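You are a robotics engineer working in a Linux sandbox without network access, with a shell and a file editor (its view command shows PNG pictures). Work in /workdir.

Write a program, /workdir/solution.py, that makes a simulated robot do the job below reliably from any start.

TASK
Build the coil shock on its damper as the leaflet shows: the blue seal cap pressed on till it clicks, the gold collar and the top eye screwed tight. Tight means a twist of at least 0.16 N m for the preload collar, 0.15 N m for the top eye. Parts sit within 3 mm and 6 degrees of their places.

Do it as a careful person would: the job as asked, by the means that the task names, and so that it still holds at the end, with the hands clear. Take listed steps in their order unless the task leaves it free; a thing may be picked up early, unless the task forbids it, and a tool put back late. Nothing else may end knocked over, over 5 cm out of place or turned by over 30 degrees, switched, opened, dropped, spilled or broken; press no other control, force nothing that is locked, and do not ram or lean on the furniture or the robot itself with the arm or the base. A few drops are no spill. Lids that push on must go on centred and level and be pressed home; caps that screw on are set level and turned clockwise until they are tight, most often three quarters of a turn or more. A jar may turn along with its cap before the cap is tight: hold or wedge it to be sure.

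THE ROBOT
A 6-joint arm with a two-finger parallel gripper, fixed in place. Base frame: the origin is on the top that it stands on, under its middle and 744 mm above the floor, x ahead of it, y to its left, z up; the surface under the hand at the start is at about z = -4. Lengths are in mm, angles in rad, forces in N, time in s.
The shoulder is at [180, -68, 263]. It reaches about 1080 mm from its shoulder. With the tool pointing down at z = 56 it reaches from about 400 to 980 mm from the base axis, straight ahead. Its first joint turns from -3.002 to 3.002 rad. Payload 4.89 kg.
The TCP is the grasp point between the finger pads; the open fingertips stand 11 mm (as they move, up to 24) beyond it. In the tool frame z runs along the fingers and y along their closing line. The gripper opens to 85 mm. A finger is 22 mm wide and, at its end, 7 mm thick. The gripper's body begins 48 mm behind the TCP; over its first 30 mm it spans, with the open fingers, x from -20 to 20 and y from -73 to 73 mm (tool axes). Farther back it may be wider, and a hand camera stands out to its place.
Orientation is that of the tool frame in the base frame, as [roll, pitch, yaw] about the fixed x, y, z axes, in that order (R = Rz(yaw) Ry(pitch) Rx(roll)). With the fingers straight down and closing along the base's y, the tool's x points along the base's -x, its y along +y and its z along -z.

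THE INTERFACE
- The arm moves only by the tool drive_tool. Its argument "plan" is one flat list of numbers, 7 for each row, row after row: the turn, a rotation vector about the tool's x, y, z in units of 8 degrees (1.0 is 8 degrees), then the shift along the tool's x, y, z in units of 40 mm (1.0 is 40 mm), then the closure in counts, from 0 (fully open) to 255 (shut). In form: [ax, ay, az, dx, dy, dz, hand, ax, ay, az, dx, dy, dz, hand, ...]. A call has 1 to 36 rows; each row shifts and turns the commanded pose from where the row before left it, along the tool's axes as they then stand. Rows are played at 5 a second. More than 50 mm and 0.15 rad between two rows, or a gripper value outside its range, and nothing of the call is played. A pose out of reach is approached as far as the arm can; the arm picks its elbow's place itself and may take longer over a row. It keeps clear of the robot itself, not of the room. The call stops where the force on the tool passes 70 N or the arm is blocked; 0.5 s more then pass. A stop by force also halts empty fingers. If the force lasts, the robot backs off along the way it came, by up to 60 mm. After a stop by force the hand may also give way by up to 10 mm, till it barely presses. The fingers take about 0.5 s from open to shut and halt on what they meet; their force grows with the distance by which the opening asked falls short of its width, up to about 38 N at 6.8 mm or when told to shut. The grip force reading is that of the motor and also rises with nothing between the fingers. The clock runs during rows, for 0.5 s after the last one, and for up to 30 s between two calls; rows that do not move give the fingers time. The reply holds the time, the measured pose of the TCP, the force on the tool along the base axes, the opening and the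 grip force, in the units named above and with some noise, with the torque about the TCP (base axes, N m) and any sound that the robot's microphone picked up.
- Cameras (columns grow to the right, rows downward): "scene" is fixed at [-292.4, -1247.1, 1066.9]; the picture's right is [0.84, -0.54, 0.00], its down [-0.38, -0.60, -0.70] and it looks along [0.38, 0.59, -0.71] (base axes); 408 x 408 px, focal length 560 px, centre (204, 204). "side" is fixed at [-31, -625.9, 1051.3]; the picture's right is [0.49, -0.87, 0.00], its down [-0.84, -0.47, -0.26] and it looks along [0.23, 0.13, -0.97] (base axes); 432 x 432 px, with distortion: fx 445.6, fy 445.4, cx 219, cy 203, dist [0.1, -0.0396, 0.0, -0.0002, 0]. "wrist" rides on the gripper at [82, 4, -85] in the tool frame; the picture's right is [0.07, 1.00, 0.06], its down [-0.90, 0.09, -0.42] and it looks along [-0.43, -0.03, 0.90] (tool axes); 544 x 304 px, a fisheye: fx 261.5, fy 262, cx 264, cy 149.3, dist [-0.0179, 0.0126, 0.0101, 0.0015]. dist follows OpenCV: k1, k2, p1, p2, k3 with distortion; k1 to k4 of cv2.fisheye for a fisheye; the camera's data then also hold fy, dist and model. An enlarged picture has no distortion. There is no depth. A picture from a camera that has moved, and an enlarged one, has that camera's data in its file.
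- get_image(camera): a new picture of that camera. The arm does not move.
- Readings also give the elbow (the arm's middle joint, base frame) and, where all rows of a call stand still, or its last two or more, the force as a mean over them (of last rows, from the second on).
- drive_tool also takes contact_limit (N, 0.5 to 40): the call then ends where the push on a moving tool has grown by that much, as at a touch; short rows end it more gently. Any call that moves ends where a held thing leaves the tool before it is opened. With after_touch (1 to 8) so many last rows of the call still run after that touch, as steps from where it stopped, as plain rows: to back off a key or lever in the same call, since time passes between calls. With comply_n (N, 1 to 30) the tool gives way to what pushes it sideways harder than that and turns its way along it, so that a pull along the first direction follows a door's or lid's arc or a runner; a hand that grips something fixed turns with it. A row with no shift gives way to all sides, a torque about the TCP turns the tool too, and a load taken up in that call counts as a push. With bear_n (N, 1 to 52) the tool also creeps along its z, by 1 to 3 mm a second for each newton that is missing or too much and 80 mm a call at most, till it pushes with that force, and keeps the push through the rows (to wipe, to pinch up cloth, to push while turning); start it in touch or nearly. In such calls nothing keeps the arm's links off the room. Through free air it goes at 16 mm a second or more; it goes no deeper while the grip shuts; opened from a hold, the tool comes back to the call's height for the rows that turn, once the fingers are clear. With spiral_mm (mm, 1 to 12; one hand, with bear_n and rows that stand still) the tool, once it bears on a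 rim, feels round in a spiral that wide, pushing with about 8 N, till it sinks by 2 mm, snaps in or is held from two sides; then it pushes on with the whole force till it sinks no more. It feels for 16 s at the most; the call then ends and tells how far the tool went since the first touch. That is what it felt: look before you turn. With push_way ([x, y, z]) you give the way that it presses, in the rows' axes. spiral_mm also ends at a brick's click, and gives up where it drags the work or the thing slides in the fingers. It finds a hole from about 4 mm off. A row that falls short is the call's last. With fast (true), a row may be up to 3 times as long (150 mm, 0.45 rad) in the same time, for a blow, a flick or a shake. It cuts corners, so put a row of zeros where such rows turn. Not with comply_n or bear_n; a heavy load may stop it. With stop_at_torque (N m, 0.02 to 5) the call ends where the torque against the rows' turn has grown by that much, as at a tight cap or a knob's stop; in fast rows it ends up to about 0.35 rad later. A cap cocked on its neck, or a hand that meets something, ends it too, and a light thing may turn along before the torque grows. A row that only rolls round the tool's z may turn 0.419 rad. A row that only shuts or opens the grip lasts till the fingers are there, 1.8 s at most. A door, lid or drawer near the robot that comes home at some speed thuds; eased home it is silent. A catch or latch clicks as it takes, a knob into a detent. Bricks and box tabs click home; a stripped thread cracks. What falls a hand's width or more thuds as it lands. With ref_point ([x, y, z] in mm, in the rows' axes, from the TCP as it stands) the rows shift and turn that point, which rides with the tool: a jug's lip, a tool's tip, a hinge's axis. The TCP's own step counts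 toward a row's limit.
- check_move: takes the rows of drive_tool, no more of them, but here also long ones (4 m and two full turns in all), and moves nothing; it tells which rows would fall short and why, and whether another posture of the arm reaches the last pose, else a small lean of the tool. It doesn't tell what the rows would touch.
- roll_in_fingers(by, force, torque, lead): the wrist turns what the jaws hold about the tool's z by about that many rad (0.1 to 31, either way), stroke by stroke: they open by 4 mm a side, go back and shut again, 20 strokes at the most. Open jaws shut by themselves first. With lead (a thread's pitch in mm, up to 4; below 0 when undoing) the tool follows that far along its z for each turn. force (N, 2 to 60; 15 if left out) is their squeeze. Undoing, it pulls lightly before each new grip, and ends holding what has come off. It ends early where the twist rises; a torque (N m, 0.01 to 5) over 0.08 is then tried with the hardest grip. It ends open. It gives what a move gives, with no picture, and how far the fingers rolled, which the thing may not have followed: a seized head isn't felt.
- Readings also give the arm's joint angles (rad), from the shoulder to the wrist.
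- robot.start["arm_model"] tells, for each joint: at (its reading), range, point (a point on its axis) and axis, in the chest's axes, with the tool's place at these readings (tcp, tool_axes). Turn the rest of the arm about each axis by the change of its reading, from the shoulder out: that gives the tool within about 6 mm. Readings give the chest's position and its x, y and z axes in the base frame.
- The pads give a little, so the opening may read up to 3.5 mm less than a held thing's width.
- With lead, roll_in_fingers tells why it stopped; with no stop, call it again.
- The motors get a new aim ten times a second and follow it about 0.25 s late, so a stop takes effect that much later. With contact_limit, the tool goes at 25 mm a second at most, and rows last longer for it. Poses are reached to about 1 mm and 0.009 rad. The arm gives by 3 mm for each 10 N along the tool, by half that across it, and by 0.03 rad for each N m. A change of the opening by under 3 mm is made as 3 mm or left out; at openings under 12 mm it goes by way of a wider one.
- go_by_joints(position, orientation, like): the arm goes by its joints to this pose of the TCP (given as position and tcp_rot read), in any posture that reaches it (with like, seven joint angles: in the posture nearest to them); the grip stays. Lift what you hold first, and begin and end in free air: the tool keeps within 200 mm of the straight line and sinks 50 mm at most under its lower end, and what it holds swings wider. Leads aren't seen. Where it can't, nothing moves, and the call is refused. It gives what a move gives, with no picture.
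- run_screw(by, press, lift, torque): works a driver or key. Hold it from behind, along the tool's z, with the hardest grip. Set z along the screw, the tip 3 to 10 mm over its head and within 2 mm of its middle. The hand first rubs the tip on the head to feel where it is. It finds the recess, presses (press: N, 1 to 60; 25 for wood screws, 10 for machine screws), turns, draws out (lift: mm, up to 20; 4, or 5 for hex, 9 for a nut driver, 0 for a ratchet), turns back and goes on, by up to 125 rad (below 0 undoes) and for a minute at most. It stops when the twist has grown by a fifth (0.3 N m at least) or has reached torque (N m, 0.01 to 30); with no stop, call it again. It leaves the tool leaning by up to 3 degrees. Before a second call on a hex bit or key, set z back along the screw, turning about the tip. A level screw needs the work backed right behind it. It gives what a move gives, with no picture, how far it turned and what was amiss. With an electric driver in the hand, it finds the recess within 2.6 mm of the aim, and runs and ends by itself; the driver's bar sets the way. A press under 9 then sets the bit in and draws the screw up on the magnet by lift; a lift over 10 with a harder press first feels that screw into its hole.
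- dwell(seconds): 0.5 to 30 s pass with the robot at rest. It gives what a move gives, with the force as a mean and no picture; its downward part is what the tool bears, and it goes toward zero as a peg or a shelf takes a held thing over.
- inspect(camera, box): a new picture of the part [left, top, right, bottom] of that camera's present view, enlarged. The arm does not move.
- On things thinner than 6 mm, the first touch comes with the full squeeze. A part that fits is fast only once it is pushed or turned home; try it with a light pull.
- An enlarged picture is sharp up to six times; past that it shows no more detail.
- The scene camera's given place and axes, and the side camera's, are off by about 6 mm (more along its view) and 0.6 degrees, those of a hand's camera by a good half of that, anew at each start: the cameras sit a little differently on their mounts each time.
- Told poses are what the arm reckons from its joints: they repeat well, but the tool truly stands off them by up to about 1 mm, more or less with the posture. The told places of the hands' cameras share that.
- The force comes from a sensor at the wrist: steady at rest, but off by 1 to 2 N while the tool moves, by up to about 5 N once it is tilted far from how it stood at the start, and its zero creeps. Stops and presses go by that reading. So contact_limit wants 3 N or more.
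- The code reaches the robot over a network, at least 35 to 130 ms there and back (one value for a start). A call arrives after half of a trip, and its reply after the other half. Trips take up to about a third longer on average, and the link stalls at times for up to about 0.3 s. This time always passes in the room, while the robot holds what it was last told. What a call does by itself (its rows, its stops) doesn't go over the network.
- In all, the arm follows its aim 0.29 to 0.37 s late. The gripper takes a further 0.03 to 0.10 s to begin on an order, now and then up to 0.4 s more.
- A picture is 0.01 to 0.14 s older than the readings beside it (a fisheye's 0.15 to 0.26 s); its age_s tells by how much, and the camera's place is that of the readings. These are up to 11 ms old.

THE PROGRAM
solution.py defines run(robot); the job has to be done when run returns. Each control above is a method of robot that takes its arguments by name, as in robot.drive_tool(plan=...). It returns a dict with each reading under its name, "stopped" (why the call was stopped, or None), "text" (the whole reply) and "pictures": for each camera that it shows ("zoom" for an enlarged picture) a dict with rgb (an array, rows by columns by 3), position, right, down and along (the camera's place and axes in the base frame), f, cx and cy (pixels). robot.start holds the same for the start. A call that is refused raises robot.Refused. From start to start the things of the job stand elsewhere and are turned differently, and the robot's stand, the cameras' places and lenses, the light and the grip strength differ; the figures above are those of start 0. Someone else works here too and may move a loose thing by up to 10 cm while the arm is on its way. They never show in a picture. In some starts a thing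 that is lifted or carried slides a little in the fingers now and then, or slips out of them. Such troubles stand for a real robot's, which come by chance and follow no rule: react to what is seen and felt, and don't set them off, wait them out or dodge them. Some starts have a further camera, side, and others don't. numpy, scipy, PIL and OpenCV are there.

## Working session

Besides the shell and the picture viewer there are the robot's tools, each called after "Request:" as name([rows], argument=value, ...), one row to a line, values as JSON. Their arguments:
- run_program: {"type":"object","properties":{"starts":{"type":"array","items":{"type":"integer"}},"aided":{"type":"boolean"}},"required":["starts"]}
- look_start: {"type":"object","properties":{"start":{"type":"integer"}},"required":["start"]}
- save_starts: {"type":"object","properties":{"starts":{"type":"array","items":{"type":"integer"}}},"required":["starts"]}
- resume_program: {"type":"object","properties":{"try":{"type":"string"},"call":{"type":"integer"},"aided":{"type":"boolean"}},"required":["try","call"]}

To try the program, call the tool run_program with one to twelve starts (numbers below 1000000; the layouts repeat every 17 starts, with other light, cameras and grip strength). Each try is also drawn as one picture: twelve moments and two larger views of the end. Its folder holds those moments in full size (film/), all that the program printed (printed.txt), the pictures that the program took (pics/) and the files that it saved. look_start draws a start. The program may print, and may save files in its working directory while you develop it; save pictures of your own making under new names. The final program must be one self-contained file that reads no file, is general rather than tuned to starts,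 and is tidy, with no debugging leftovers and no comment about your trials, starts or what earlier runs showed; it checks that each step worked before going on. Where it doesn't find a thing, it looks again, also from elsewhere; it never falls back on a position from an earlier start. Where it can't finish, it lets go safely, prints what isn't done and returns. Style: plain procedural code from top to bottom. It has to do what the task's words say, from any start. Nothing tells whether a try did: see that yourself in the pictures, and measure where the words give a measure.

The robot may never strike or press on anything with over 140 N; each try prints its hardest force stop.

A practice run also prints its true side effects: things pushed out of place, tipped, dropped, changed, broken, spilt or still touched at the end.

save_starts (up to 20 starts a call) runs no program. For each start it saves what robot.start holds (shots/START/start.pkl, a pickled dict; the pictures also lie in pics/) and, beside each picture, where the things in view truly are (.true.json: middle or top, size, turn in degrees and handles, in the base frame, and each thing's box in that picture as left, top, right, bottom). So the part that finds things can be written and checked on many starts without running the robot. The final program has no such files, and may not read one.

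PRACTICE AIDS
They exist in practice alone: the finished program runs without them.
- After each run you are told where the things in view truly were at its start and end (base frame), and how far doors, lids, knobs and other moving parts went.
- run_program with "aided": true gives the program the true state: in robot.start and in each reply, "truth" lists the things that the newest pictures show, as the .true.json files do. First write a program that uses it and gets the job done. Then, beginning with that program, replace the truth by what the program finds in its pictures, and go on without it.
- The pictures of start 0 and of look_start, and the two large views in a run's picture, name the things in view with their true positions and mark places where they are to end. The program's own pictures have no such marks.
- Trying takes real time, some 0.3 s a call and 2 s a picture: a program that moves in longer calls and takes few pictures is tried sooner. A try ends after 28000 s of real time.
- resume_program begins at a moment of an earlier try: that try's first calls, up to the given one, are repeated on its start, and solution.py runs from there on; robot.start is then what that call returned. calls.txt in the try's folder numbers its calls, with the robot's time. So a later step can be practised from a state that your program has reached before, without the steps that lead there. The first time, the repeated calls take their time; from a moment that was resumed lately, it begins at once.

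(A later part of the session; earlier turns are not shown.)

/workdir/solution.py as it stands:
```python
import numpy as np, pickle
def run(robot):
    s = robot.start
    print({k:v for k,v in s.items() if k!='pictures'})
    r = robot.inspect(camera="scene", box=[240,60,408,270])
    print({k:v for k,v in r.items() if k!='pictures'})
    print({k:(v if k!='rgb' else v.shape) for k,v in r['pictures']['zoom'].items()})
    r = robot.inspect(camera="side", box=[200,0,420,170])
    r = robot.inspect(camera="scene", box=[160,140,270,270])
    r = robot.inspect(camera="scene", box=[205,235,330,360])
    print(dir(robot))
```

View /tmp/a.png

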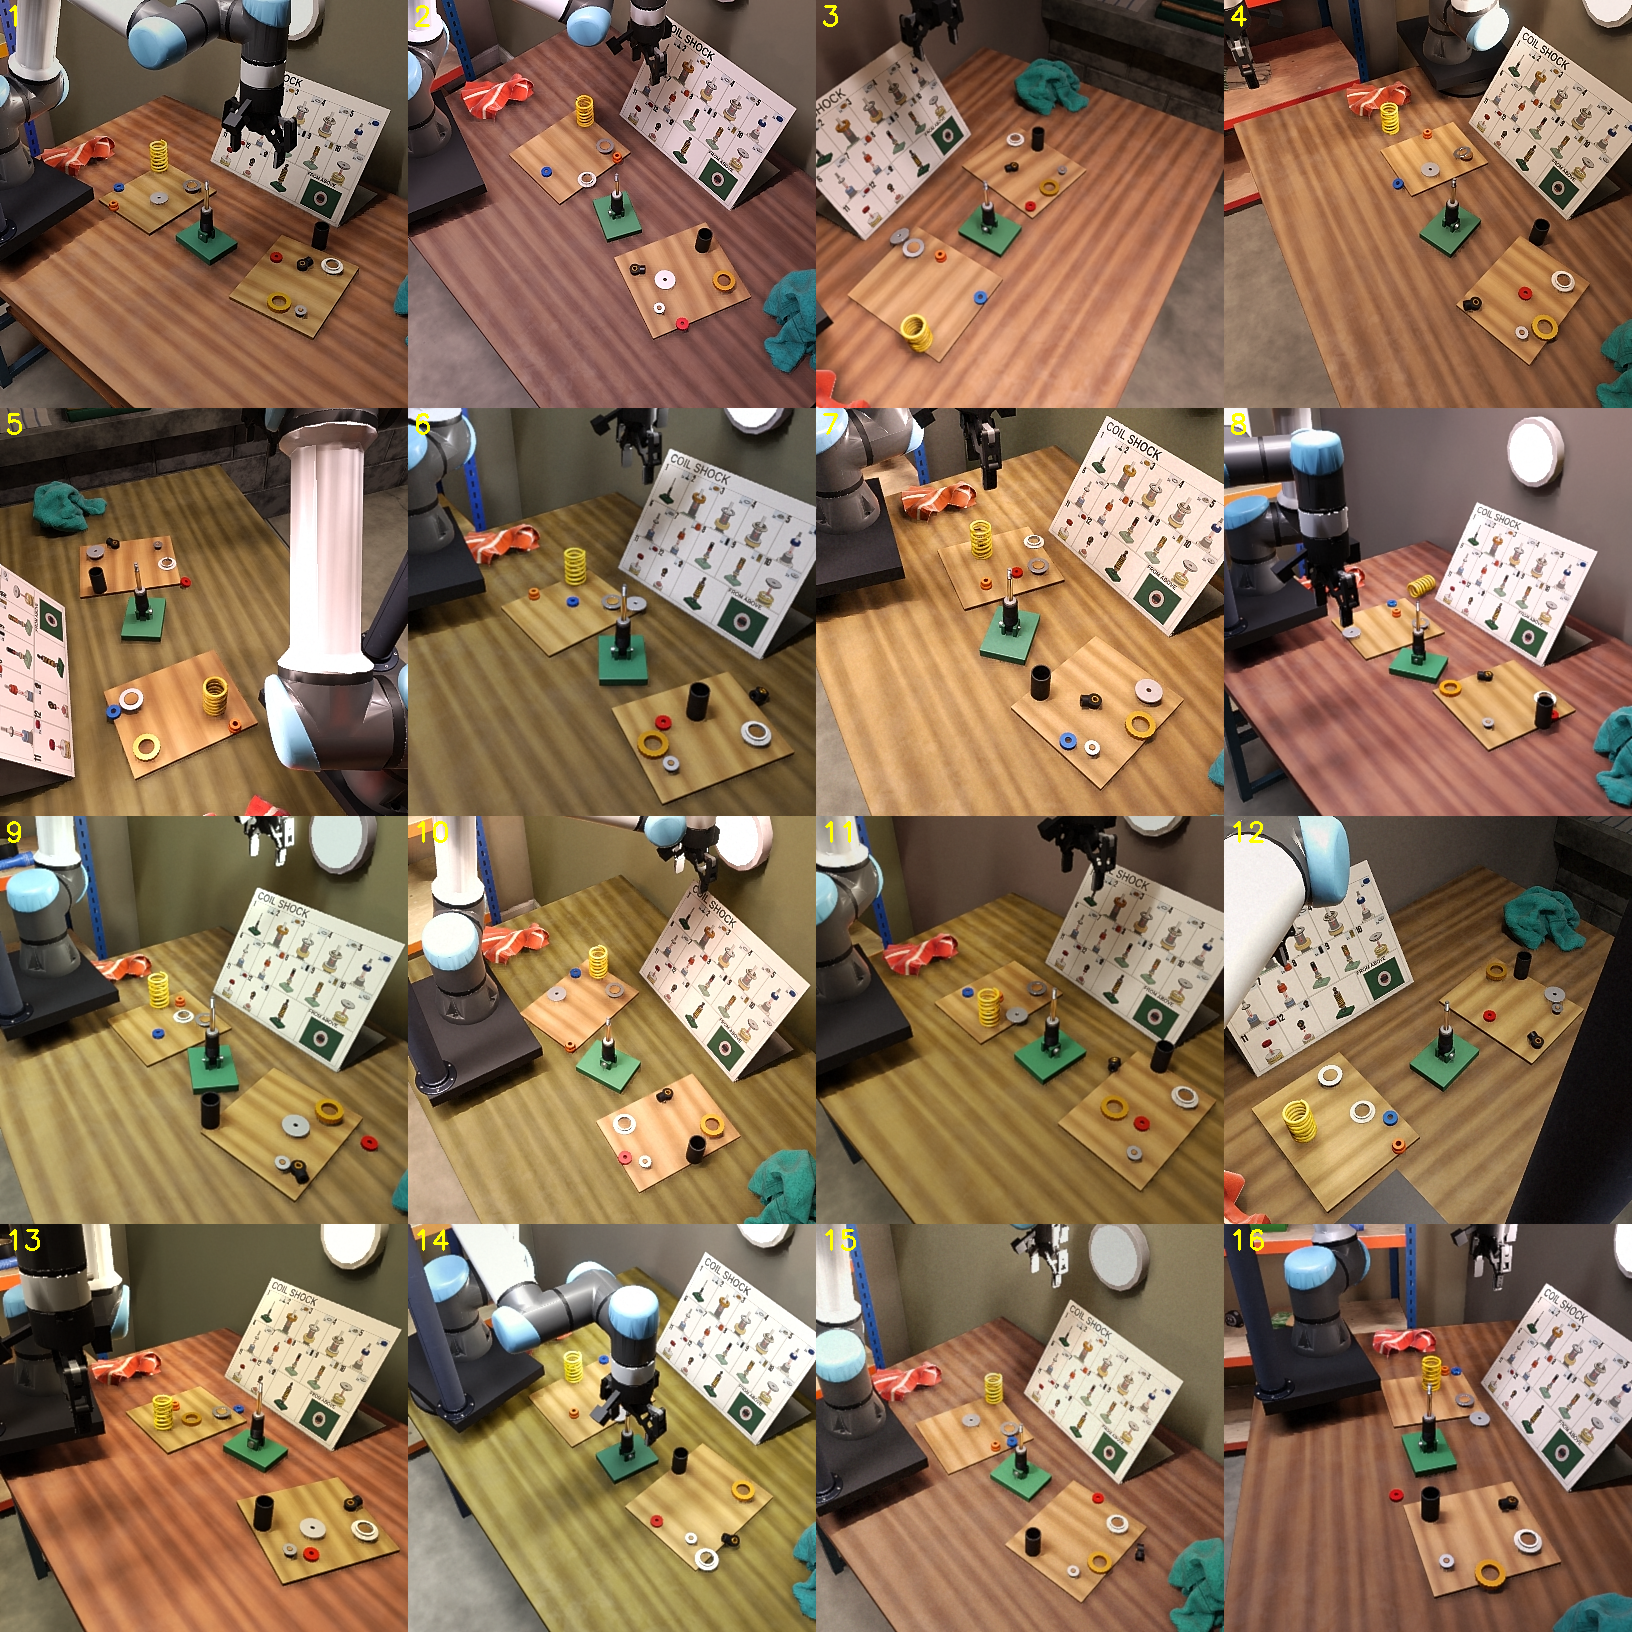

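```bash
cd /workdir; python3 - <<'EOF'
import pickle, json, numpy as np, glob
T={}
for s in range(17):
    T[s]={}
    for f in glob.glob(f'shots/{s}/pics/*.true.json'):
        for t in json.load(open(f))['things']: T[s][t['name']]=t
names=list(T[0])
print(set(n for s in T for n in T[s]))
for n in names:
    print(n)
    print('  '+' | '.join(f"{s}:{int(T[s][n]['centre'][0])},{int(T[s][n]['centre'][1])} z{int(T[s][n]['centre'][2]-T[s]['shock damper']['foot_top_z'][0])} t{T[s][n]['tilt']}" for s in T if n in T[s]))
    print('  sizes',sorted(set(tuple(int(x) for x in T[s][n]['size']) for s in T if n in T[s])))
print([ (T[s]['shock damper']['foot_top_z'],T[s]['shock damper']['yaw']) for s in T])
EOF
```

```text
{'dust sleeve', 'rebound ring', 'spring retainer', 'bump washer', 'collar board', 'shock damper', 'shock leaflet', 'preload collar', 'seal cap', 'top eye', 'bump stop', 'teal club shirt', 'wiping cloth', 'spring board', 'thrust washer', 'spring seat', 'coil spring'}
shock damper
  0:215,-451 z93 t0 | 1:250,-472 z92 t0 | 2:414,-389 z93 t0 | 3:171,501 z94 t0 | 4:290,554 z98 t0 | 5:227,-552 z93 t0 | 6:344,-452 z94 t0 | 7:327,-380 z97 t0 | 8:253,-465 z93 t0 | 9:232,-490 z101 t0 | 10:285,-289 z99 t0 | 11:395,-361 z99 t0 | 12:295,-469 z95 t0 | 13:465,-312 z93 t0 | 14:136,-519 z96 t0 | 15:346,-319 z97 t0 | 16:192,-404 z96 t0
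  sizes [(118, 89, 184), (119, 89, 185), (120, 90, 187), (121, 90, 188), (122, 92, 191), (123, 92, 191), (123, 92, 192), (125, 94, 194), (125, 94, 195), (126, 94, 196), (126, 95, 197), (128, 96, 199), (129, 97, 202)]
thrust washer
  0:354,-357 z21 t0 | 1:392,-318 z24 t0 | 2:482,-185 z24 t0 | 3:88,345 z22 t0 | 4:159,336 z20 t24 | 5:344,-368 z23 t0 | 6:402,-289 z22 t0 | 7:449,-213 z24 t0 | 8:363,-325 z22 t0 | 9:317,-339 z21 t0 | 10:424,-93 z22 t0 | 11:490,-164 z23 t0 | 12:420,-267 z23 t0 | 13:449,-152 z23 t0 | 14:294,-379 z22 t0 | 15:413,-164 z21 t0 | 16:353,-266 z21 t0
  sizes [(47, 45, 2), (48, 45, 2), (48, 46, 2), (49, 47, 2), (50, 47, 2), (50, 48, 2), (51, 48, 2), (51, 49, 2), (52, 49, 2)]
spring seat
  0:311,-749 z21 t0 | 1:346,-745 z23 t0 | 2:396,-255 z14 t0 | 3:1,753 z22 t0 | 4:119,778 z21 t0 | 5:92,-694 z14 t0 | 6:463,-706 z21 t0 | 7:474,-118 z14 t0 | 8:393,-740 z21 t0 | 9:286,-288 z14 t0 | 10:234,-442 z14 t0 | 11:551,-595 z23 t0 | 12:316,-266 z14 t0 | 13:540,-607 z23 t0 | 14:59,-819 z13 t0 | 15:449,-565 z21 t0 | 16:261,-694 z21 t0
  sizes [(47, 45, 9), (48, 45, 9), (48, 46, 9), (49, 47, 9), (50, 47, 9), (50, 48, 9), (51, 48, 9), (51, 49, 10), (52, 49, 10)]
bump washer
  0:145,-740 z21 t0 | 1:189,-754 z24 t0 | 2:385,-650 z24 t0 | 3:168,759 z22 t0 | 4:263,846 z21 t0 | 5:82,-765 z23 t0 | 6:305,-698 z22 t0 | 7:375,-667 z24 t0 | 8:241,-723 z22 t0 | 9:190,-761 z21 t0 | 10:221,-545 z22 t0 | 11:383,-634 z23 t0 | 12:213,-748 z23 t0 | 13:388,-599 z23 t0 | 14:70,-767 z22 t0 | 15:287,-608 z21 t0 | 16:108,-676 z21 t0
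  sizes [(25, 25, 2), (26, 26, 2), (27, 27, 2)]
bump stop
  0:396,-422 z13 t25 | 1:211,-213 z19 t0 | 2:495,-232 z19 t0 | 3:146,375 z18 t0 | 4:220,232 z18 t0 | 5:198,-216 z18 t0 | 6:257,-188 z18 t0 | 7:319,-227 z19 t0 | 8:346,-237 z18 t0 | 9:309,-234 z18 t0 | 10:233,-192 z18 t0 | 11:392,-139 z19 t0 | 12:212,-268 z19 t0 | 13:351,-79 z19 t0 | 14:145,-324 z18 t0 | 15:348,-197 z18 t0 | 16:365,-120 z18 t0
  sizes [(26, 26, 18), (27, 27, 18), (27, 27, 19), (28, 28, 19)]
dust sleeve
  0:303,-620 z40 t0 | 1:408,-682 z31 t0 | 2:555,-557 z40 t0 | 3:59,781 z40 t0 | 4:108,654 z32 t0 | 5:279,-698 z40 t0 | 6:401,-624 z40 t0 | 7:334,-529 z42 t0 | 8:336,-786 z40 t0 | 9:144,-609 z42 t0 | 10:322,-586 z42 t0 | 11:570,-507 z42 t0 | 12:346,-783 z41 t0 | 13:375,-521 z40 t0 | 14:199,-627 z40 t0 | 15:249,-511 z41 t0 | 16:126,-567 z41 t0
  sizes [(34, 32, 61), (34, 33, 62), (35, 33, 62), (35, 33, 63), (35, 34, 63), (35, 34, 64), (36, 34, 64), (36, 34, 65), (37, 35, 66), (37, 35, 67)]
coil spring
  0:292,-231 z49 t0 | 1:414,-187 z50 t0 | 2:477,-73 z50 t0 | 3:267,229 z50 t0 | 4:306,157 z43 t0 | 5:208,-274 z50 t0 | 6:365,-169 z50 t0 | 7:342,-117 z52 t0 | 8:486,-165 z23 t90 | 9:265,-202 z53 t0 | 10:423,-7 z52 t0 | 11:338,-197 z53 t0 | 12:357,-160 z51 t0 | 13:300,-146 z50 t0 | 14:238,-227 z50 t0 | 15:448,-30 z51 t0 | 16:303,-168 z51 t0
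  sizes [(48, 48, 80), (48, 48, 81), (48, 48, 82), (49, 49, 82), (49, 49, 83), (50, 50, 83), (50, 50, 84), (50, 50, 85), (51, 51, 85), (51, 51, 86), (52, 52, 87), (52, 52, 88)]
spring retainer
  0:300,-347 z13 t0 | 1:305,-281 z14 t0 | 2:432,-594 z14 t0 | 3:36,343 z11 t25 | 4:264,361 z13 t0 | 5:240,-822 z22 t0 | 6:447,-311 z13 t0 | 7:519,-600 z23 t0 | 8:197,-246 z13 t0 | 9:269,-712 z14 t0 | 10:286,-20 z14 t0 | 11:398,-218 z15 t0 | 12:246,-784 z14 t0 | 13:455,-567 z14 t0 | 14:223,-408 z13 t0 | 15:346,-76 z13 t0 | 16:358,-338 z6 t5
  sizes [(47, 45, 9), (48, 45, 9), (48, 46, 9), (49, 47, 9), (50, 47, 9), (50, 48, 9), (51, 48, 9), (51, 49, 10), (52, 49, 10)]
rebound ring
  0:219,-275 z13 t0 | 1:300,-631 z14 t0 | 2:413,-702 z14 t0 | 3:189,618 z14 t0 | 4:209,771 z13 t0 | 5:84,-610 z9 t24 | 6:338,-620 z13 t0 | 7:396,-212 z14 t0 | 8:369,-783 z13 t0 | 9:359,-814 z5 t0 | 10:191,-512 z14 t0 | 11:440,-594 z15 t0 | 12:308,-625 z14 t0 | 13:421,-617 z14 t0 | 14:54,-685 z13 t0 | 15:462,-480 z13 t0 | 16:85,-491 z5 t0
  sizes [(28, 28, 9), (29, 29, 9), (30, 30, 10)]
preload collar
  0:248,-620 z14 t0 | 1:187,-706 z15 t0 | 2:546,-660 z24 t0 | 3:183,694 z15 t0 | 4:212,853 z14 t0 | 5:361,-265 z15 t0 | 6:300,-652 z14 t0 | 7:474,-653 z16 t0 | 8:255,-583 z14 t0 | 9:343,-725 z22 t0 | 10:396,-551 z23 t0 | 11:420,-540 z16 t0 | 12:387,-738 z24 t0 | 13:371,-148 z15 t0 | 14:245,-777 z22 t0 | 15:350,-620 z14 t0 | 16:166,-725 z14 t0
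  sizes [(49, 49, 11), (50, 50, 11), (51, 51, 11), (52, 52, 11), (52, 52, 12), (53, 53, 12), (54, 54, 12)]
seal cap
  0:109,-730 z14 t0 | 1:277,-166 z15 t0 | 2:312,-188 z15 t0 | 3:282,371 z14 t0 | 4:359,371 z10 t20 | 5:385,-364 z14 t0 | 6:326,-246 z14 t0 | 7:343,-640 z15 t0 | 8:368,-182 z14 t0 | 9:196,-316 z14 t0 | 10:367,21 z14 t0 | 11:338,-81 z15 t0 | 12:267,-295 z14 t0 | 13:505,-134 z5 t0 | 14:341,-239 z14 t0 | 15:394,-206 z14 t0 | 16:397,-130 z14 t0
  sizes [(28, 26, 10), (28, 27, 10), (29, 27, 10), (29, 28, 10), (29, 28, 11), (30, 28, 11), (30, 29, 11)]
top eye
  0:166,-622 z18 t98 | 1:315,-693 z19 t98 | 2:388,-544 z19 t98 | 3:69,674 z18 t98 | 4:327,752 z18 t98 | 5:184,-835 z19 t98 | 6:527,-637 z13 t112 | 7:413,-582 z20 t98 | 8:345,-600 z18 t98 | 9:203,-789 z19 t98 | 10:353,-431 z19 t98 | 11:494,-454 z15 t108 | 12:190,-642 z19 t98 | 13:561,-541 z19 t98 | 14:129,-830 z15 t113 | 15:444,-647 z12 t85 | 16:276,-605 z18 t98
  sizes [(25, 21, 35), (25, 21, 36), (25, 21, 37), (26, 22, 37), (26, 22, 38), (27, 22, 38), (27, 23, 39)]
[([-4.0, 181.0], 175.0), ([-9.0, 175.0], 80.0), ([0.0, 185.0], -99.0), ([-5.0, 182.0], 13.0), ([-7.0, 189.0], -151.0), ([-6.0, 181.0], -124.0), ([-7.0, 181.0], -114.0), ([-10.0, 185.0], -125.0), ([-1.0, 186.0], 122.0), ([-2.0, 200.0], 62.0), ([-1.0, 198.0], -63.0), ([-6.0, 191.0], 8.0), ([-5.0, 185.0], -84.0), ([-4.0, 182.0], -63.0), ([-9.0, 182.0], -16.0), ([-7.0, 187.0], -73.0), ([-1.0, 191.0], -97.0)]
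```

```bash
cd /workdir; python3 -c "import torch" ; pip list 2>/dev/null | head -40; which gcc g++; python3 - <<'EOF'
import pickle, json, numpy as np, glob
for s in range(17):
    T={}
    for f in glob.glob(f'shots/{s}/pics/*.true.json'):
        for t in json.load(open(f))['things']: T[t['name']]=t
    d=np.array(T['shock damper']['centre'])
    print(s, [(n[:9],(np.array(T[n]['centre'])-d)[:2].astype(int).tolist(),[int(v) for v in T[n]['size']],int(T[n]['yaw'])) for n in ('shock leaflet','collar board','spring board','wiping cloth','teal club shirt') if n in T])
d=pickle.load(open('shots/3/start.pkl','rb')); print(d['arm_model'], d['chest position'])
EOF
```

```text
0 []
1 [('shock lea', [358, -18], [420, 193, 265], -96), ('collar bo', [18, -229], [194, 237, 26], -87)]
2 [('shock lea', [302, 117], [420, 193, 265], -77), ('spring bo', [-21, 235], [215, 245, 26], -75)]Traceback (most recent call last):
  File "<string>", line 1, in <module>
    import torch
ModuleNotFoundError: No module named 'torch'
which: no gcc in (/usr/local/sbin:/usr/local/bin:/usr/sbin:/usr/bin:/sbin:/bin)
which: no g++ in (/usr/local/sbin:/usr/local/bin:/usr/sbin:/usr/bin:/sbin:/bin)
Traceback (most recent call last):
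  File "<stdin>", line 7, in <module>
KeyError: 'size'
```

```bash
cd /workdir; python3 - <<'EOF'
import pickle, json, numpy as np, glob
for s in range(17):
    T={}
    for f in glob.glob(f'shots/{s}/pics/*.true.json'):
        for t in json.load(open(f))['things']: T[t['name']]=t
    d=np.array(T['shock damper']['centre'])
    print(s, [(n[:9],(np.array(T[n].get('centre',T[n].get('top')))-d)[:2].astype(int).tolist(),T[n].get('size'),T[n].get('yaw')) for n in ('shock leaflet','collar board','spring board','wiping cloth','teal club shirt') if n in T])
d=pickle.load(open('shots/3/start.pkl','rb')); print(d['arm_model'], d['chest position'])
EOF
```

```text
0 []
1 [('shock lea', [358, -18], [420.0, 193.0, 265.0], -96.0), ('collar bo', [18, -229], [194.0, 237.0, 26.0], -87.0)]
2 [('shock lea', [302, 117], [420.0, 193.0, 265.0], -77.0), ('spring bo', [-21, 235], [215.0, 245.0, 26.0], -75.0)]
3 [('shock lea', [-331, -38], [420.0, 193.0, 265.0], 103.0), ('collar bo', [-87, 201], [214.0, 253.0, 24.0], 92.0), ('teal club', [-250, 475], None, None)]
4 []
5 []
6 [('shock lea', [287, 121], [420.0, 193.0, 265.0], -75.0), ('spring bo', [-27, 194], [195.0, 240.0, 24.0], -78.0), ('wiping cl', [-82, 510], None, None)]
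7 [('spring bo', [42, 215], [212.0, 241.0, 26.0], -87.0)]
8 []
9 [('shock lea', [301, 60], [420.0, 193.0, 265.0], -85.0)]
10 [('shock lea', [333, 18], [420.0, 193.0, 265.0], -91.0), ('spring bo', [43, 216], [191.0, 265.0, 24.0], -72.0)]
11 [('shock lea', [306, 96], [420.0, 193.0, 265.0], -84.0), ('spring bo', [4, 227], [186.0, 262.0, 25.0], -80.0)]
12 [('shock lea', [324, 94], [420.0, 193.0, 265.0], -92.0), ('spring bo', [42, 256], [208.0, 264.0, 26.0], -92.0), ('wiping cl', [28, 505], None, None)]
13 []
14 [('collar bo', [27, -200], [213.0, 265.0, 24.0], -93.0), ('spring bo', [84, 207], [213.0, 265.0, 24.0], -100.0)]
15 [('shock lea', [289, 60], [420.0, 193.0, 265.0], -90.0)]
16 [('shock lea', [329, -8], [420.0, 193.0, 265.0], -94.0), ('spring bo', [93, 199], [201.0, 234.0, 22.0], -99.0), ('wiping cl', [141, 481], None, None)]
{'at': [1.63433, 0.38781, 0.0, 1.4755, 1.86436, 1.57167, 1.63398], 'range': [[-2.96706, 2.96706], [-1.65806, 1.95477], [0.0, 0.0], [0.03491, 2.86234], [-1.15192, 4.76475], [-2.96706, 2.96706], [-3.05433, 3.05433]], 'point': [[60.0, 0.0, 0.0], [-77.7, -8.8, 0.0], [-77.7, -8.8, 0.0], [42.8, 159.9, 393.5], [19.0, 534.5, 280.4], [-107.8, 526.4, 280.4], [-114.0, 626.3, 180.5]], 'axis': [[0.0, 0.0, 1.0], [-0.998, -0.0635, 0.0], [0.0, 0.0, 0.0], [-0.998, -0.0635, 0.0], [0.998, 0.0635, 0.0], [0.0635, -0.998, -0.0009], [0.0009, 0.001, -1.0]], 'slides': [False, False, False, False, False, False, False], 'tcp': [-113.9, 626.5, 38.5], 'tool_axes': [[-1.0, -0.0003, -0.0009], [-0.0003, 1.0, 0.001], [0.0009, 0.001, -1.0]]} [-0.5, -0.0, 263.2]
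```

```bash
mkdir -p /workdir/dev; cd /workdir; cat > dev/base0.py <<'EOF'
import numpy as np, cv2, pickle
from scipy.spatial.transform import Rotation as Rot
UP=np.array([0,0,1.])
S={}
def note(r):
    if 'position' in r:
        S['r']=r; S['p']=np.array(r['position'],float); S['R']=Rot.from_euler('xyz',r['tcp_rot']).as_matrix()
    return r
def frame(head,tilt):
    d=np.array([np.cos(head),np.sin(head),0]); z=np.sin(tilt)*d-np.cos(tilt)*UP; x=np.cos(tilt)*d+np.sin(tilt)*UP
    return np.stack([x,np.cross(z,x),z],1)
def rows(p0,R0,p1,R1,hand,step=40,turn=0.14):
    rv=Rot.from_matrix(R0.T@R1).as_rotvec()
    n=max(1,int(np.ceil(np.linalg.norm(p1-p0)/step)),int(np.ceil(np.linalg.norm(rv)/turn)))
    out=[];R=R0
    for i in range(n):
        out.append([*(np.degrees(rv/n)/8),*(R.T@(p1-p0)/n/40),hand]); R=R@Rot.from_rotvec(rv/n).as_matrix()
    return out
def move(robot,p=None,R=None,hand=None,step=40,turn=0.14,**kw):
    p=S['p'] if p is None else np.array(p,float); R=S['R'] if R is None else R
    if hand is not None: S['hand']=hand
    rs=rows(S['p'],S['R'],p,R,S['hand'],step,turn)
    for i in range(0,len(rs),36):
        r=note(robot.drive_tool(plan=[float(v) for row in rs[i:i+36] for v in row],**kw))
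        if r['stopped']: break
    return r
def project(pic,P):
    v=np.asarray(P,float)-pic['position']; x,y,z=v@pic['right'],v@pic['down'],v@pic['along']
    f,fy=pic['f'],pic.get('fy',pic['f'])
    if pic.get('model')=='fisheye':
        r=np.hypot(x,y)+1e-9; t=np.arctan2(r,z); k=pic['dist']; s=t*(1+k[0]*t**2+k[1]*t**4+k[2]*t**6+k[3]*t**8)/r
    elif pic.get('model')=='radial':
        k=pic['dist']; r2=(x*x+y*y)/z**2; s=(1+k[0]*r2+k[1]*r2**2)/z
    else: s=1/z
    return np.stack([pic['cx']+f*x*s,pic['cy']+fy*y*s],-1)
def init(robot):
    note(robot.start); S['hand']=0
    w=robot.get_image(camera='wrist')['pictures']['wrist']
    S['cam']={k:v for k,v in w.items() if k!='rgb'}
    S['cam']['position']=S['R'].T@(w['position']-S['p'])
    for k in ('right','down','along'): S['cam'][k]=S['R'].T@w[k]
def wristcam():
    c=dict(S['cam']); c['position']=S['p']+S['R']@c['position']
    for k in ('right','down','along'): c[k]=S['R']@c[k]
    return c
def zoom(robot,P,half):
    c=wristcam(); u,v=project(c,P); h=half/np.linalg.norm(np.array(P)-c['position'])*c['f']
    return robot.inspect(camera='wrist',box=[int(u-h),int(v-h),int(u+h),int(v+h)])
def brief(r): return {k:v for k,v in r.items() if k in('t','position','tcp_rot','force','torque','finger_gap','grasp_force','joint angles','stopped')}
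EOF
cat dev/base0.py > solution.py; cat >> solution.py <<'EOF'
def run(robot):
    init(robot)
    T={t['name']:t for t in robot.start['truth']}
    D=np.array(T['shock damper']['centre']); D[2]=T['shock damper']['foot_top_z'][0]
    inward=np.arctan2(-D[1],60-D[0])
    r=move(robot,S['p']+[0,0,50]); print(r['text']); print(list(r), list(r['pictures']))
    R=frame(inward-0.6,np.radians(60)); d=np.array([np.cos(inward-0.6),np.sin(inward-0.6),0])
    for z,h in((230,None),(125,[(165,25),(120,70)]),(70,[(110,25),(75,35)])):
        p=D-d*60+[0,0,z]
        r=move(robot,p,R); print(p,brief(r), Rot.from_matrix(R.T@S['R']).as_rotvec())
        r=note(robot.dwell(seconds=0.5)); print(brief(r))
        for zz,hh in h or []:
            r=zoom(robot,D+[0,0,zz],hh); print(r['text'],r['pictures']['zoom']['rgb'].shape)
    robot.get_image(camera='wrist')
    move(robot,D-d*120+[0,0,200])
    sc=robot.start['pictures']['scene']
    # hand seen from the scene camera
    a=np.arctan2(*(sc['position']-S['p'])[1::-1])
    for hand in (0,110,180,255):
        r=move(robot,hand=hand); print(hand,brief(r))
        u,v=project(robot.start['pictures']['side'],S['p']-S['R'][:,2]*50)
        robot.inspect(camera='side',box=[int(u-55),int(v-55),int(u+55),int(v+55)])
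        robot.get_image(camera='wrist')
    u,v=project(sc,S['p']-S['R'][:,2]*80)
    robot.inspect(camera='scene',box=[int(u-75),int(v-75),int(u+75),int(v+75)])
EOF
```

```text
(no output)
```

Request:
run_program(starts=[0], aided=true)

```text
start 0: the program ran to its end; ended at 17 s after 27 calls; force stops 0; side effects: none; picture: runs/003_start0/film.png
truly, at the start (base frame, mm): shock damper middle [215.0, -451.0, 89.0], turned 175.0 degrees; thrust washer middle [354.0, -357.0, 17.0], turned -104.0 degrees; spring seat middle [311.0, -749.0, 17.0], turned -48.0 degrees; bump washer middle [145.0, -740.0, 17.0], turned 99.0 degrees; bump stop middle [396.0, -422.0, 9.0], turned 38.0 degrees; dust sleeve middle [303.0, -620.0, 36.0], turned 52.0 degrees; coil spring middle [292.0, -231.0, 45.0], turned -177.0 degrees; spring retainer middle [300.0, -347.0, 9.0], turned -177.0 degrees; rebound ring middle [219.0, -275.0, 9.0], turned -123.0 degrees; preload collar middle [248.0, -620.0, 10.0], turned 1.0 degrees; seal cap middle [109.0, -730.0, 10.0], turned -2.0 degrees; top eye middle [166.0, -622.0, 14.0], turned 29.0 degrees
truly, at the end (base frame, mm): shock damper middle [215.0, -451.0, 89.0], turned 175.0 degrees; thrust washer middle [354.0, -357.0, 17.0], turned -104.0 degrees; spring seat middle [311.0, -749.0, 17.0], turned -48.0 degrees; bump washer middle [145.0, -740.0, 17.0], turned 99.0 degrees; bump stop middle [396.0, -422.0, 9.0], turned 38.0 degrees; dust sleeve middle [303.0, -620.0, 36.0], turned 52.0 degrees; coil spring middle [292.0, -231.0, 45.0], turned -177.0 degrees; spring retainer middle [300.0, -347.0, 9.0], turned -177.0 degrees; rebound ring middle [219.0, -275.0, 9.0], turned -123.0 degrees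; preload collar middle [248.0, -620.0, 10.0], turned 1.0 degrees; seal cap middle [109.0, -730.0, 10.0], turned -2.0 degrees; top eye middle [166.0, -622.0, 14.0], turned 29.0 degrees; collar board middle [233.0, -697.0, 8.0], turned -93.0 degrees; spring board middle [281.0, -298.0, 8.0], turned -98.0 degrees; shock leaflet middle [567.0, -488.0, 129.0], turned -102.0 degrees
09 -508.8427726  121.       ] {'stopped': None, 't': 7.3, 'position': [198.8, -509.1, 121.4], 'tcp_rot': [3.137, -1.044, 1.307], 'force': [-0.2, -1.6, -0.5], 'torque': [0.09, 0.06, 0.0], 'finger_gap': 85.1, 'grasp_force': 0.0, 'joint angles': [-1.642, 0.859, 0.0, 1.281, 1.105, 1.4, 0.098]} [-0.00011981 -0.00319158 -0.00259927]
{'stopped': None, 't': 8.4, 'position': [198.9, -509.1, 121.6], 'tcp_rot': [3.136, -1.042, 1.305], 'force': [-0.4, -1.7, -0.1], 'torque': [0.05, 0.06, -0.02], 'finger_gap': 85.1, 'grasp_force': 0.0, 'joint angles': [-1.642, 0.857, 0.0, 1.283, 1.108, 1.4, 0.098]}
4.41 times; it has an f, cx and cy of its own (544, 544, 3)
1.88 times; it has an f, cx and cy of its own (544, 544, 3)
[ 199.0559209 -508.8427726   66.       ] {'stopped': None, 't': 9.7, 'position': [199.4, -508.3, 65.8], 'tcp_rot': [-3.136, -1.053, 1.297], 'force': [-0.1, -2.0, 0.4], 'torque': [0.01, 0.11, 0.02], 'finger_gap': 85.1, 'grasp_force': 0.0, 'joint angles': [-1.642, 0.942, 0.0, 1.29, 1.187, 1.4, 0.101]} [0.00140236 0.00580913 0.00238684]
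{'stopped': None, 't': 10.7, 'position': [199.4, -508.3, 66.1], 'tcp_rot': [-3.136, -1.051, 1.297], 'force': [-0.1, -2.0, 0.5], 'torque': [0.01, 0.11, 0.02], 'finger_gap': 85.1, 'grasp_force': 0.0, 'joint angles': [-1.642, 0.941, 0.0, 1.292, 1.19, 1.4, 0.101]}
4.37 times; it has an f, cx and cy of its own (544, 544, 3)
4.02 times; it has an f, cx and cy of its own (544, 544, 3)
0 {'stopped': None, 't': 13.4, 'position': [183.0, -566.6, 195.8], 'tcp_rot': [-3.136, -1.051, 1.297], 'force': [0.4, -1.6, 0.1], 'torque': [0.01, 0.14, 0.05], 'finger_gap': 85.1, 'grasp_force': 0.1, 'joint angles': [-1.658, 0.915, 0.0, 0.967, 0.838, 1.414, 0.094]}
110 {'stopped': None, 't': 14.6, 'position': [183.0, -566.6, 195.7], 'tcp_rot': [-3.136, -1.051, 1.297], 'force': [0.3, -1.7, -0.1], 'torque': [0.04, 0.12, 0.04], 'finger_gap': 48.1, 'grasp_force': 0.1, 'joint angles': [-1.658, 0.915, 0.0, 0.967, 0.838, 1.414, 0.094]}
180 {'stopped': None, 't': 15.9, 'position': [183.1, -566.6, 195.7], 'tcp_rot': [-3.136, -1.051, 1.297], 'force': [0.5, -1.7, 0.1], 'torque': [0.02, 0.14, 0.06], 'finger_gap': 25.2, 'grasp_force': 0.0, 'joint angles': [-1.658, 0.915, 0.0, 0.967, 0.838, 1.414, 0.094]}
255 {'stopped': None, 't': 17.2, 'position': [183.1, -566.6, 195.6], 'tcp_rot': [-3.136, -1.051, 1.297], 'force': [0.5, -1.7, 0.2], 'torque': [0.02, 0.15, 0.06], 'finger_gap': 0.0, 'grasp_force': 28.7, 'joint angles': [-1.658, 0.915, 0.0, 0.967, 0.838, 1.414, 0.094]}
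```

```bash
cd /workdir; head -c 1800 runs/003_start0/printed.txt; ls runs/003_start0/pics/*.png | xargs -n1 basename | tr '\n' ' '; cat > dev/mont.py <<'EOF'
import sys, cv2, numpy as np, os
# usage: mont.py cols size files...
cols=int(sys.argv[1]); size=int(sys.argv[2]); fs=sys.argv[3:]
ims=[]
for f in fs:
    i=cv2.imread(f); s=size/i.shape[1]; i=cv2.resize(i,None,fx=s,fy=s,interpolation=cv2.INTER_AREA if s<1 else cv2.INTER_CUBIC)
    cv2.putText(i,os.path.basename(f)[:-4],(3,14),0,0.5,(0,255,255),1); ims.append(i)
rows=[]
for k in range(0,len(ims),cols):
    r=ims[k:k+cols]; h=max(i.shape[0] for i in r); o=np.zeros((h,size*cols,3),np.uint8)
    for j,i in enumerate(r): o[:i.shape[0],j*size:j*size+i.shape[1]]=i[:,:size]
    rows.append(o)
cv2.imwrite('/tmp/a.png',np.vstack(rows))
EOF
python3 dev/mont.py 3 500 runs/003_start0/pics/*zoom.png
```

```text
t: 1.0
position: [-210.9, -746.9, 248.6]
tcp_rot: [-3.14, -0.002, -3.141]
force: [-0.1, -0.3, -0.6]
torque: [0.05, 0.0, -0.03]
finger_gap: 85.1
grasp_force: 0.0
joint angles: [-2.087, 0.777, 0.0, 0.988, 1.766, 1.573, -2.087]
elbow: [-80.9, -262.9, 565.8]
out of reach, approached as far as the arm can: row 1 (row 1: the arm would meet the robot's body; short by 9.0 mm and 0.0 rad)
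joints allow a turn about the tool's z of: [5.061, -0.873]
chest position: [-0.1, 0.0, 263.0]
chest axes: [[1.0, 0.0, 0.0], [0.0, 1.0, 0.0], [0.0, 0.0, 1.0]]
['stopped', 'text', 't', 'position', 'tcp_rot', 'force', 'torque', 'finger_gap', 'grasp_force', 'joint angles', 'elbow', 'out of reach, approached as far as the arm can', "joints allow a turn about the tool's z of", 'chest position', 'chest axes', 'truth', 'pictures'] []
[ 199.0559209 -508.8427726  226.       ] {'stopped': None, 't': 4.9, 'position': [199.5, -509.2, 226.6], 'tcp_rot': [-3.135, -1.051, 1.297], 'force': [0.3, -1.4, 0.2], 'torque': [-0.02, 0.13, 0.03], 'finger_gap': 85.1, 'grasp_force': 0.0, 'joint angles': [-1.641, 0.745, 0.0, 1.196, 0.897, 1.401, 0.101]} [0.00240478 0.00381035 0.00239471]
{'stopped': None, 't': 6.0, 'position': [199.8, -509.2, 226.4], 'tcp_rot': [-3.137, -1.051, 1.297], 'force': [0.1, -1.4, 0.3], 'torque': [-0.02, 0.13, 0.02], 'finger_gap': 85.1, 'grasp_force': 0.1, 'joint angles': [-1.641, 0.745, 0.0, 1.197, 0.901, 1.4, 0.103]}
[ 199.0559209 -508.8427726  121.       ] {'stopped': None, 't': 7.3, 'position': [198.8, -509.1, 121.4], 'tcp_rot': [3.137, -1.044, 1.307], 'force': [-0.2, -1.6, -0.5], 'torque': [0.09, 0.06, 0.0], 'finger_gap': 85.1, 'grasp_force': 0.0, 'joint angles': [-1.642, 0.859, 0.0, 1.281, 1.105, 1.4, 0.098]} [-0.00011981 -0.00319158 -0.00259927]
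{'stopped': None, 't': 8.4, 'position': [198.000_scene.png 000_side.png 000_wrist.png 001_wrist.png 008_zoom.png 009_zoom.png 012_zoom.png 013_zoom.png 014_wrist.png 018_zoom.png 019_wrist.png 021_zoom.png 022_wrist.png 024_zoom.png 025_wrist.png 027_zoom.png 028_wrist.png 029_zoom.png 
```

View /tmp/a.png

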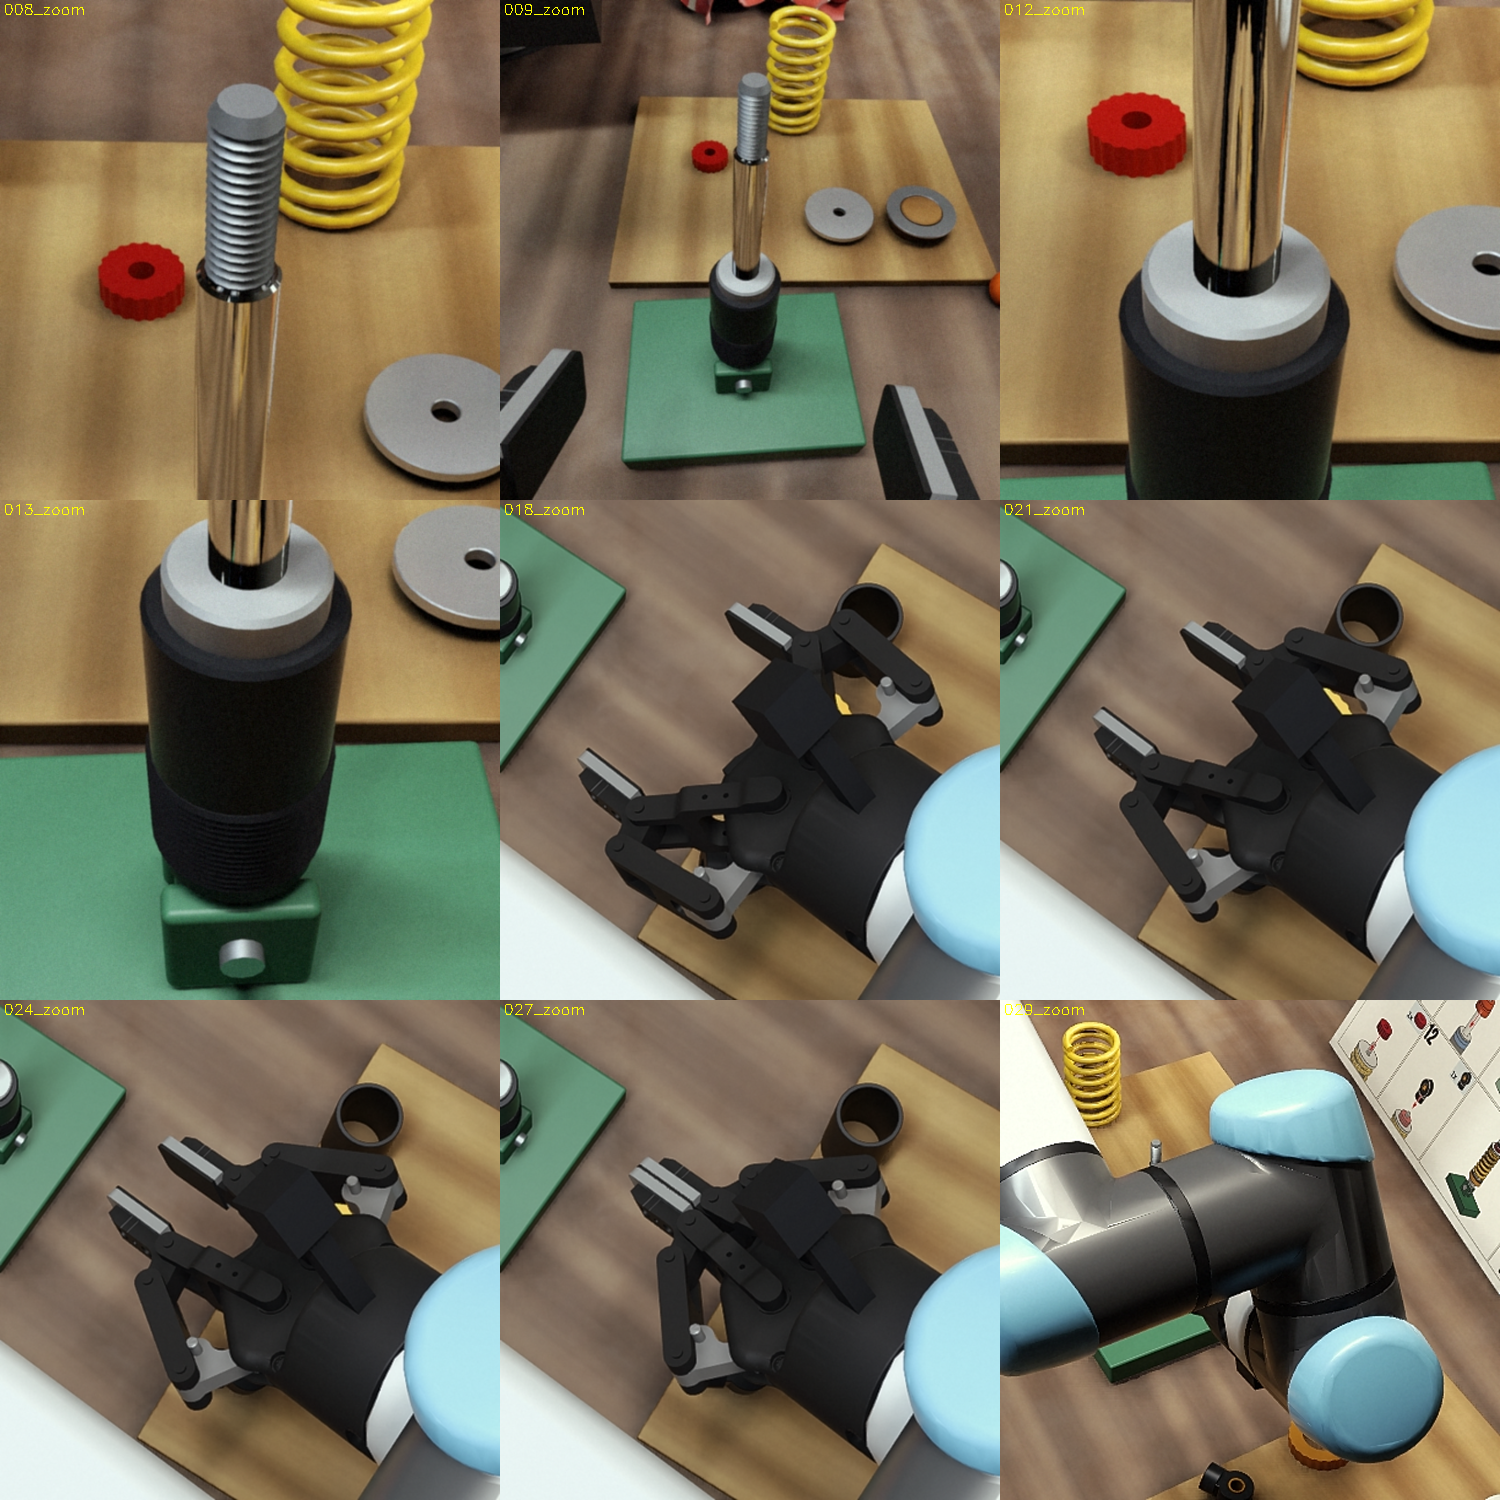

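```bash
cd /workdir; cat runs/003_start0/pics/008_zoom.json; cat dev/base0.py > solution.py; cat >> solution.py <<'EOF'
def run(robot):
    init(robot)
    T={t['name']:t for t in robot.start['truth']}
    D=np.array(T['shock damper']['centre']); D[2]=T['shock damper']['foot_top_z'][0]
    inward=np.arctan2(-D[1],60-D[0])
    move(robot,D+[0,-100,260],frame(inward,np.radians(25)))
    for n,t in T.items():
        if n=='shock damper' or 'board' in n or 'leaflet' in n or 'size' not in t: continue
        c=np.array(t['centre']); inw=np.arctan2(-c[1],60-c[0])
        if n=='top eye': inw=np.radians(t['yaw'])-np.pi/2+0.5+np.pi*0
        for k,(dh,el) in enumerate(((0,90),(0.0,50))):
            h=inw+dh
            if n=='top eye': h=-0.7
            R=frame(h,np.radians(25+(90-el)))
            d=np.array([np.cos(h),np.sin(h),0]); e=np.radians(el)
            dist=(340 if np.linalg.norm((c-D)[:2])<260 else 230)/np.sin(e)
            if n=='top eye' or n=='preload collar': dist=260
            cam=c+dist*(np.sin(e)*UP-np.cos(e)*d)
            p=cam-R@S['cam']['position']
            move(robot,[*S['p'][:2],240])
            move(robot,[*p[:2],240],R)
            r=move(robot,p,R); print(n,r['text'][-330:-100])
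            note(robot.dwell(seconds=0.5))
            zoom(robot,c,max(max(t['size'])*0.7,dist*0.173))
    move(robot,[*S['p'][:2],260])
    L=np.array([567,-488,129.])
    move(robot,[330,-560,270],frame(0.3,np.radians(60)))
    robot.get_image(camera='wrist')
    for dy in (-100,100):
      for dz in (-60,40):
        zoom(robot,L+[dy*0.2+dz*0.6,dy,dz],110)
EOF
```

```text
{"position": [194.3, -541.0, 236.3], "right": [0.9838, -0.1756, 0.0336], "down": [-0.1261, -0.8148, -0.5659], "along": [0.1268, 0.5526, -0.8238], "f": 1153.3, "cx": 259.3, "cy": 628.9, "age_s": 0.223}
```

Request:
run_program(starts=[0], aided=true)

```text
start 0: the program crashed; ended at 5 s after 7 calls; force stops 0; side effects: none; picture: runs/004_start0/film.png
truly, at the start (base frame, mm): shock damper middle [215.0, -451.0, 89.0], turned 175.0 degrees; thrust washer middle [354.0, -357.0, 17.0], turned -104.0 degrees; spring seat middle [311.0, -749.0, 17.0], turned -48.0 degrees; bump washer middle [145.0, -740.0, 17.0], turned 99.0 degrees; bump stop middle [396.0, -422.0, 9.0], turned 38.0 degrees; dust sleeve middle [303.0, -620.0, 36.0], turned 52.0 degrees; coil spring middle [292.0, -231.0, 45.0], turned -177.0 degrees; spring retainer middle [300.0, -347.0, 9.0], turned -177.0 degrees; rebound ring middle [219.0, -275.0, 9.0], turned -123.0 degrees; preload collar middle [248.0, -620.0, 10.0], turned 1.0 degrees; seal cap middle [109.0, -730.0, 10.0], turned -2.0 degrees; top eye middle [166.0, -622.0, 14.0], turned 29.0 degrees
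truly, at the end (base frame, mm): shock damper middle [215.0, -451.0, 89.0], turned 175.0 degrees; thrust washer middle [354.0, -357.0, 17.0], turned -104.0 degrees; spring seat middle [311.0, -749.0, 17.0], turned -48.0 degrees; bump washer middle [145.0, -740.0, 17.0], turned 99.0 degrees; bump stop middle [396.0, -422.0, 9.0], turned 38.0 degrees; dust sleeve middle [303.0, -620.0, 36.0], turned 52.0 degrees; coil spring middle [292.0, -231.0, 45.0], turned -177.0 degrees; spring retainer middle [300.0, -347.0, 9.0], turned -177.0 degrees; rebound ring middle [219.0, -275.0, 9.0], turned -123.0 degrees; preload collar middle [248.0, -620.0, 10.0], turned 1.0 degrees; seal cap middle [109.0, -730.0, 10.0], turned -2.0 degrees; top eye middle [166.0, -622.0, 14.0], turned 29.0 degrees
thrust washer .587, -2.037]
elbow: [-74.9, -261.0, 569.8]
out of reach, approached as far as the arm can: row 1 (row 1: the arm would meet the robot's body; short by 40.0 mm and 0.052 rad)
joints allow a turn about the tool's z of: [0.0, -0.873
Traceback (most recent call last):
  File "solution.py", line 73, in run
    zoom(robot,c,max(max(t['size'])*0.7,dist*0.173))
    ~~~~^^^^^^^^^^^^^^^^^^^^^^^^^^^^^^^^^^^^^^^^^^^^
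  File "solution.py", line 48, in zoom
    return robot.inspect(camera='wrist',box=[int(u-h),int(v-h),int(u+h),int(v+h)])
           ~~~~~~~~~~~~~^^^^^^^^^^^^^^^^^^^^^^^^^^^^^^^^^^^^^^^^^^^^^^^^^^^^^^^^^^
Refused: 306 is not a number from 0 to 304
```

```bash
cd /workdir; python3 dev/mont.py 4 400 shots/{0,5,8,9,10,16,13,15}/pics/000_side.png runs/004_start0/film/11*.png shots/{5,13,10}/pics/000_scene.png
```

```text
(no output)
```

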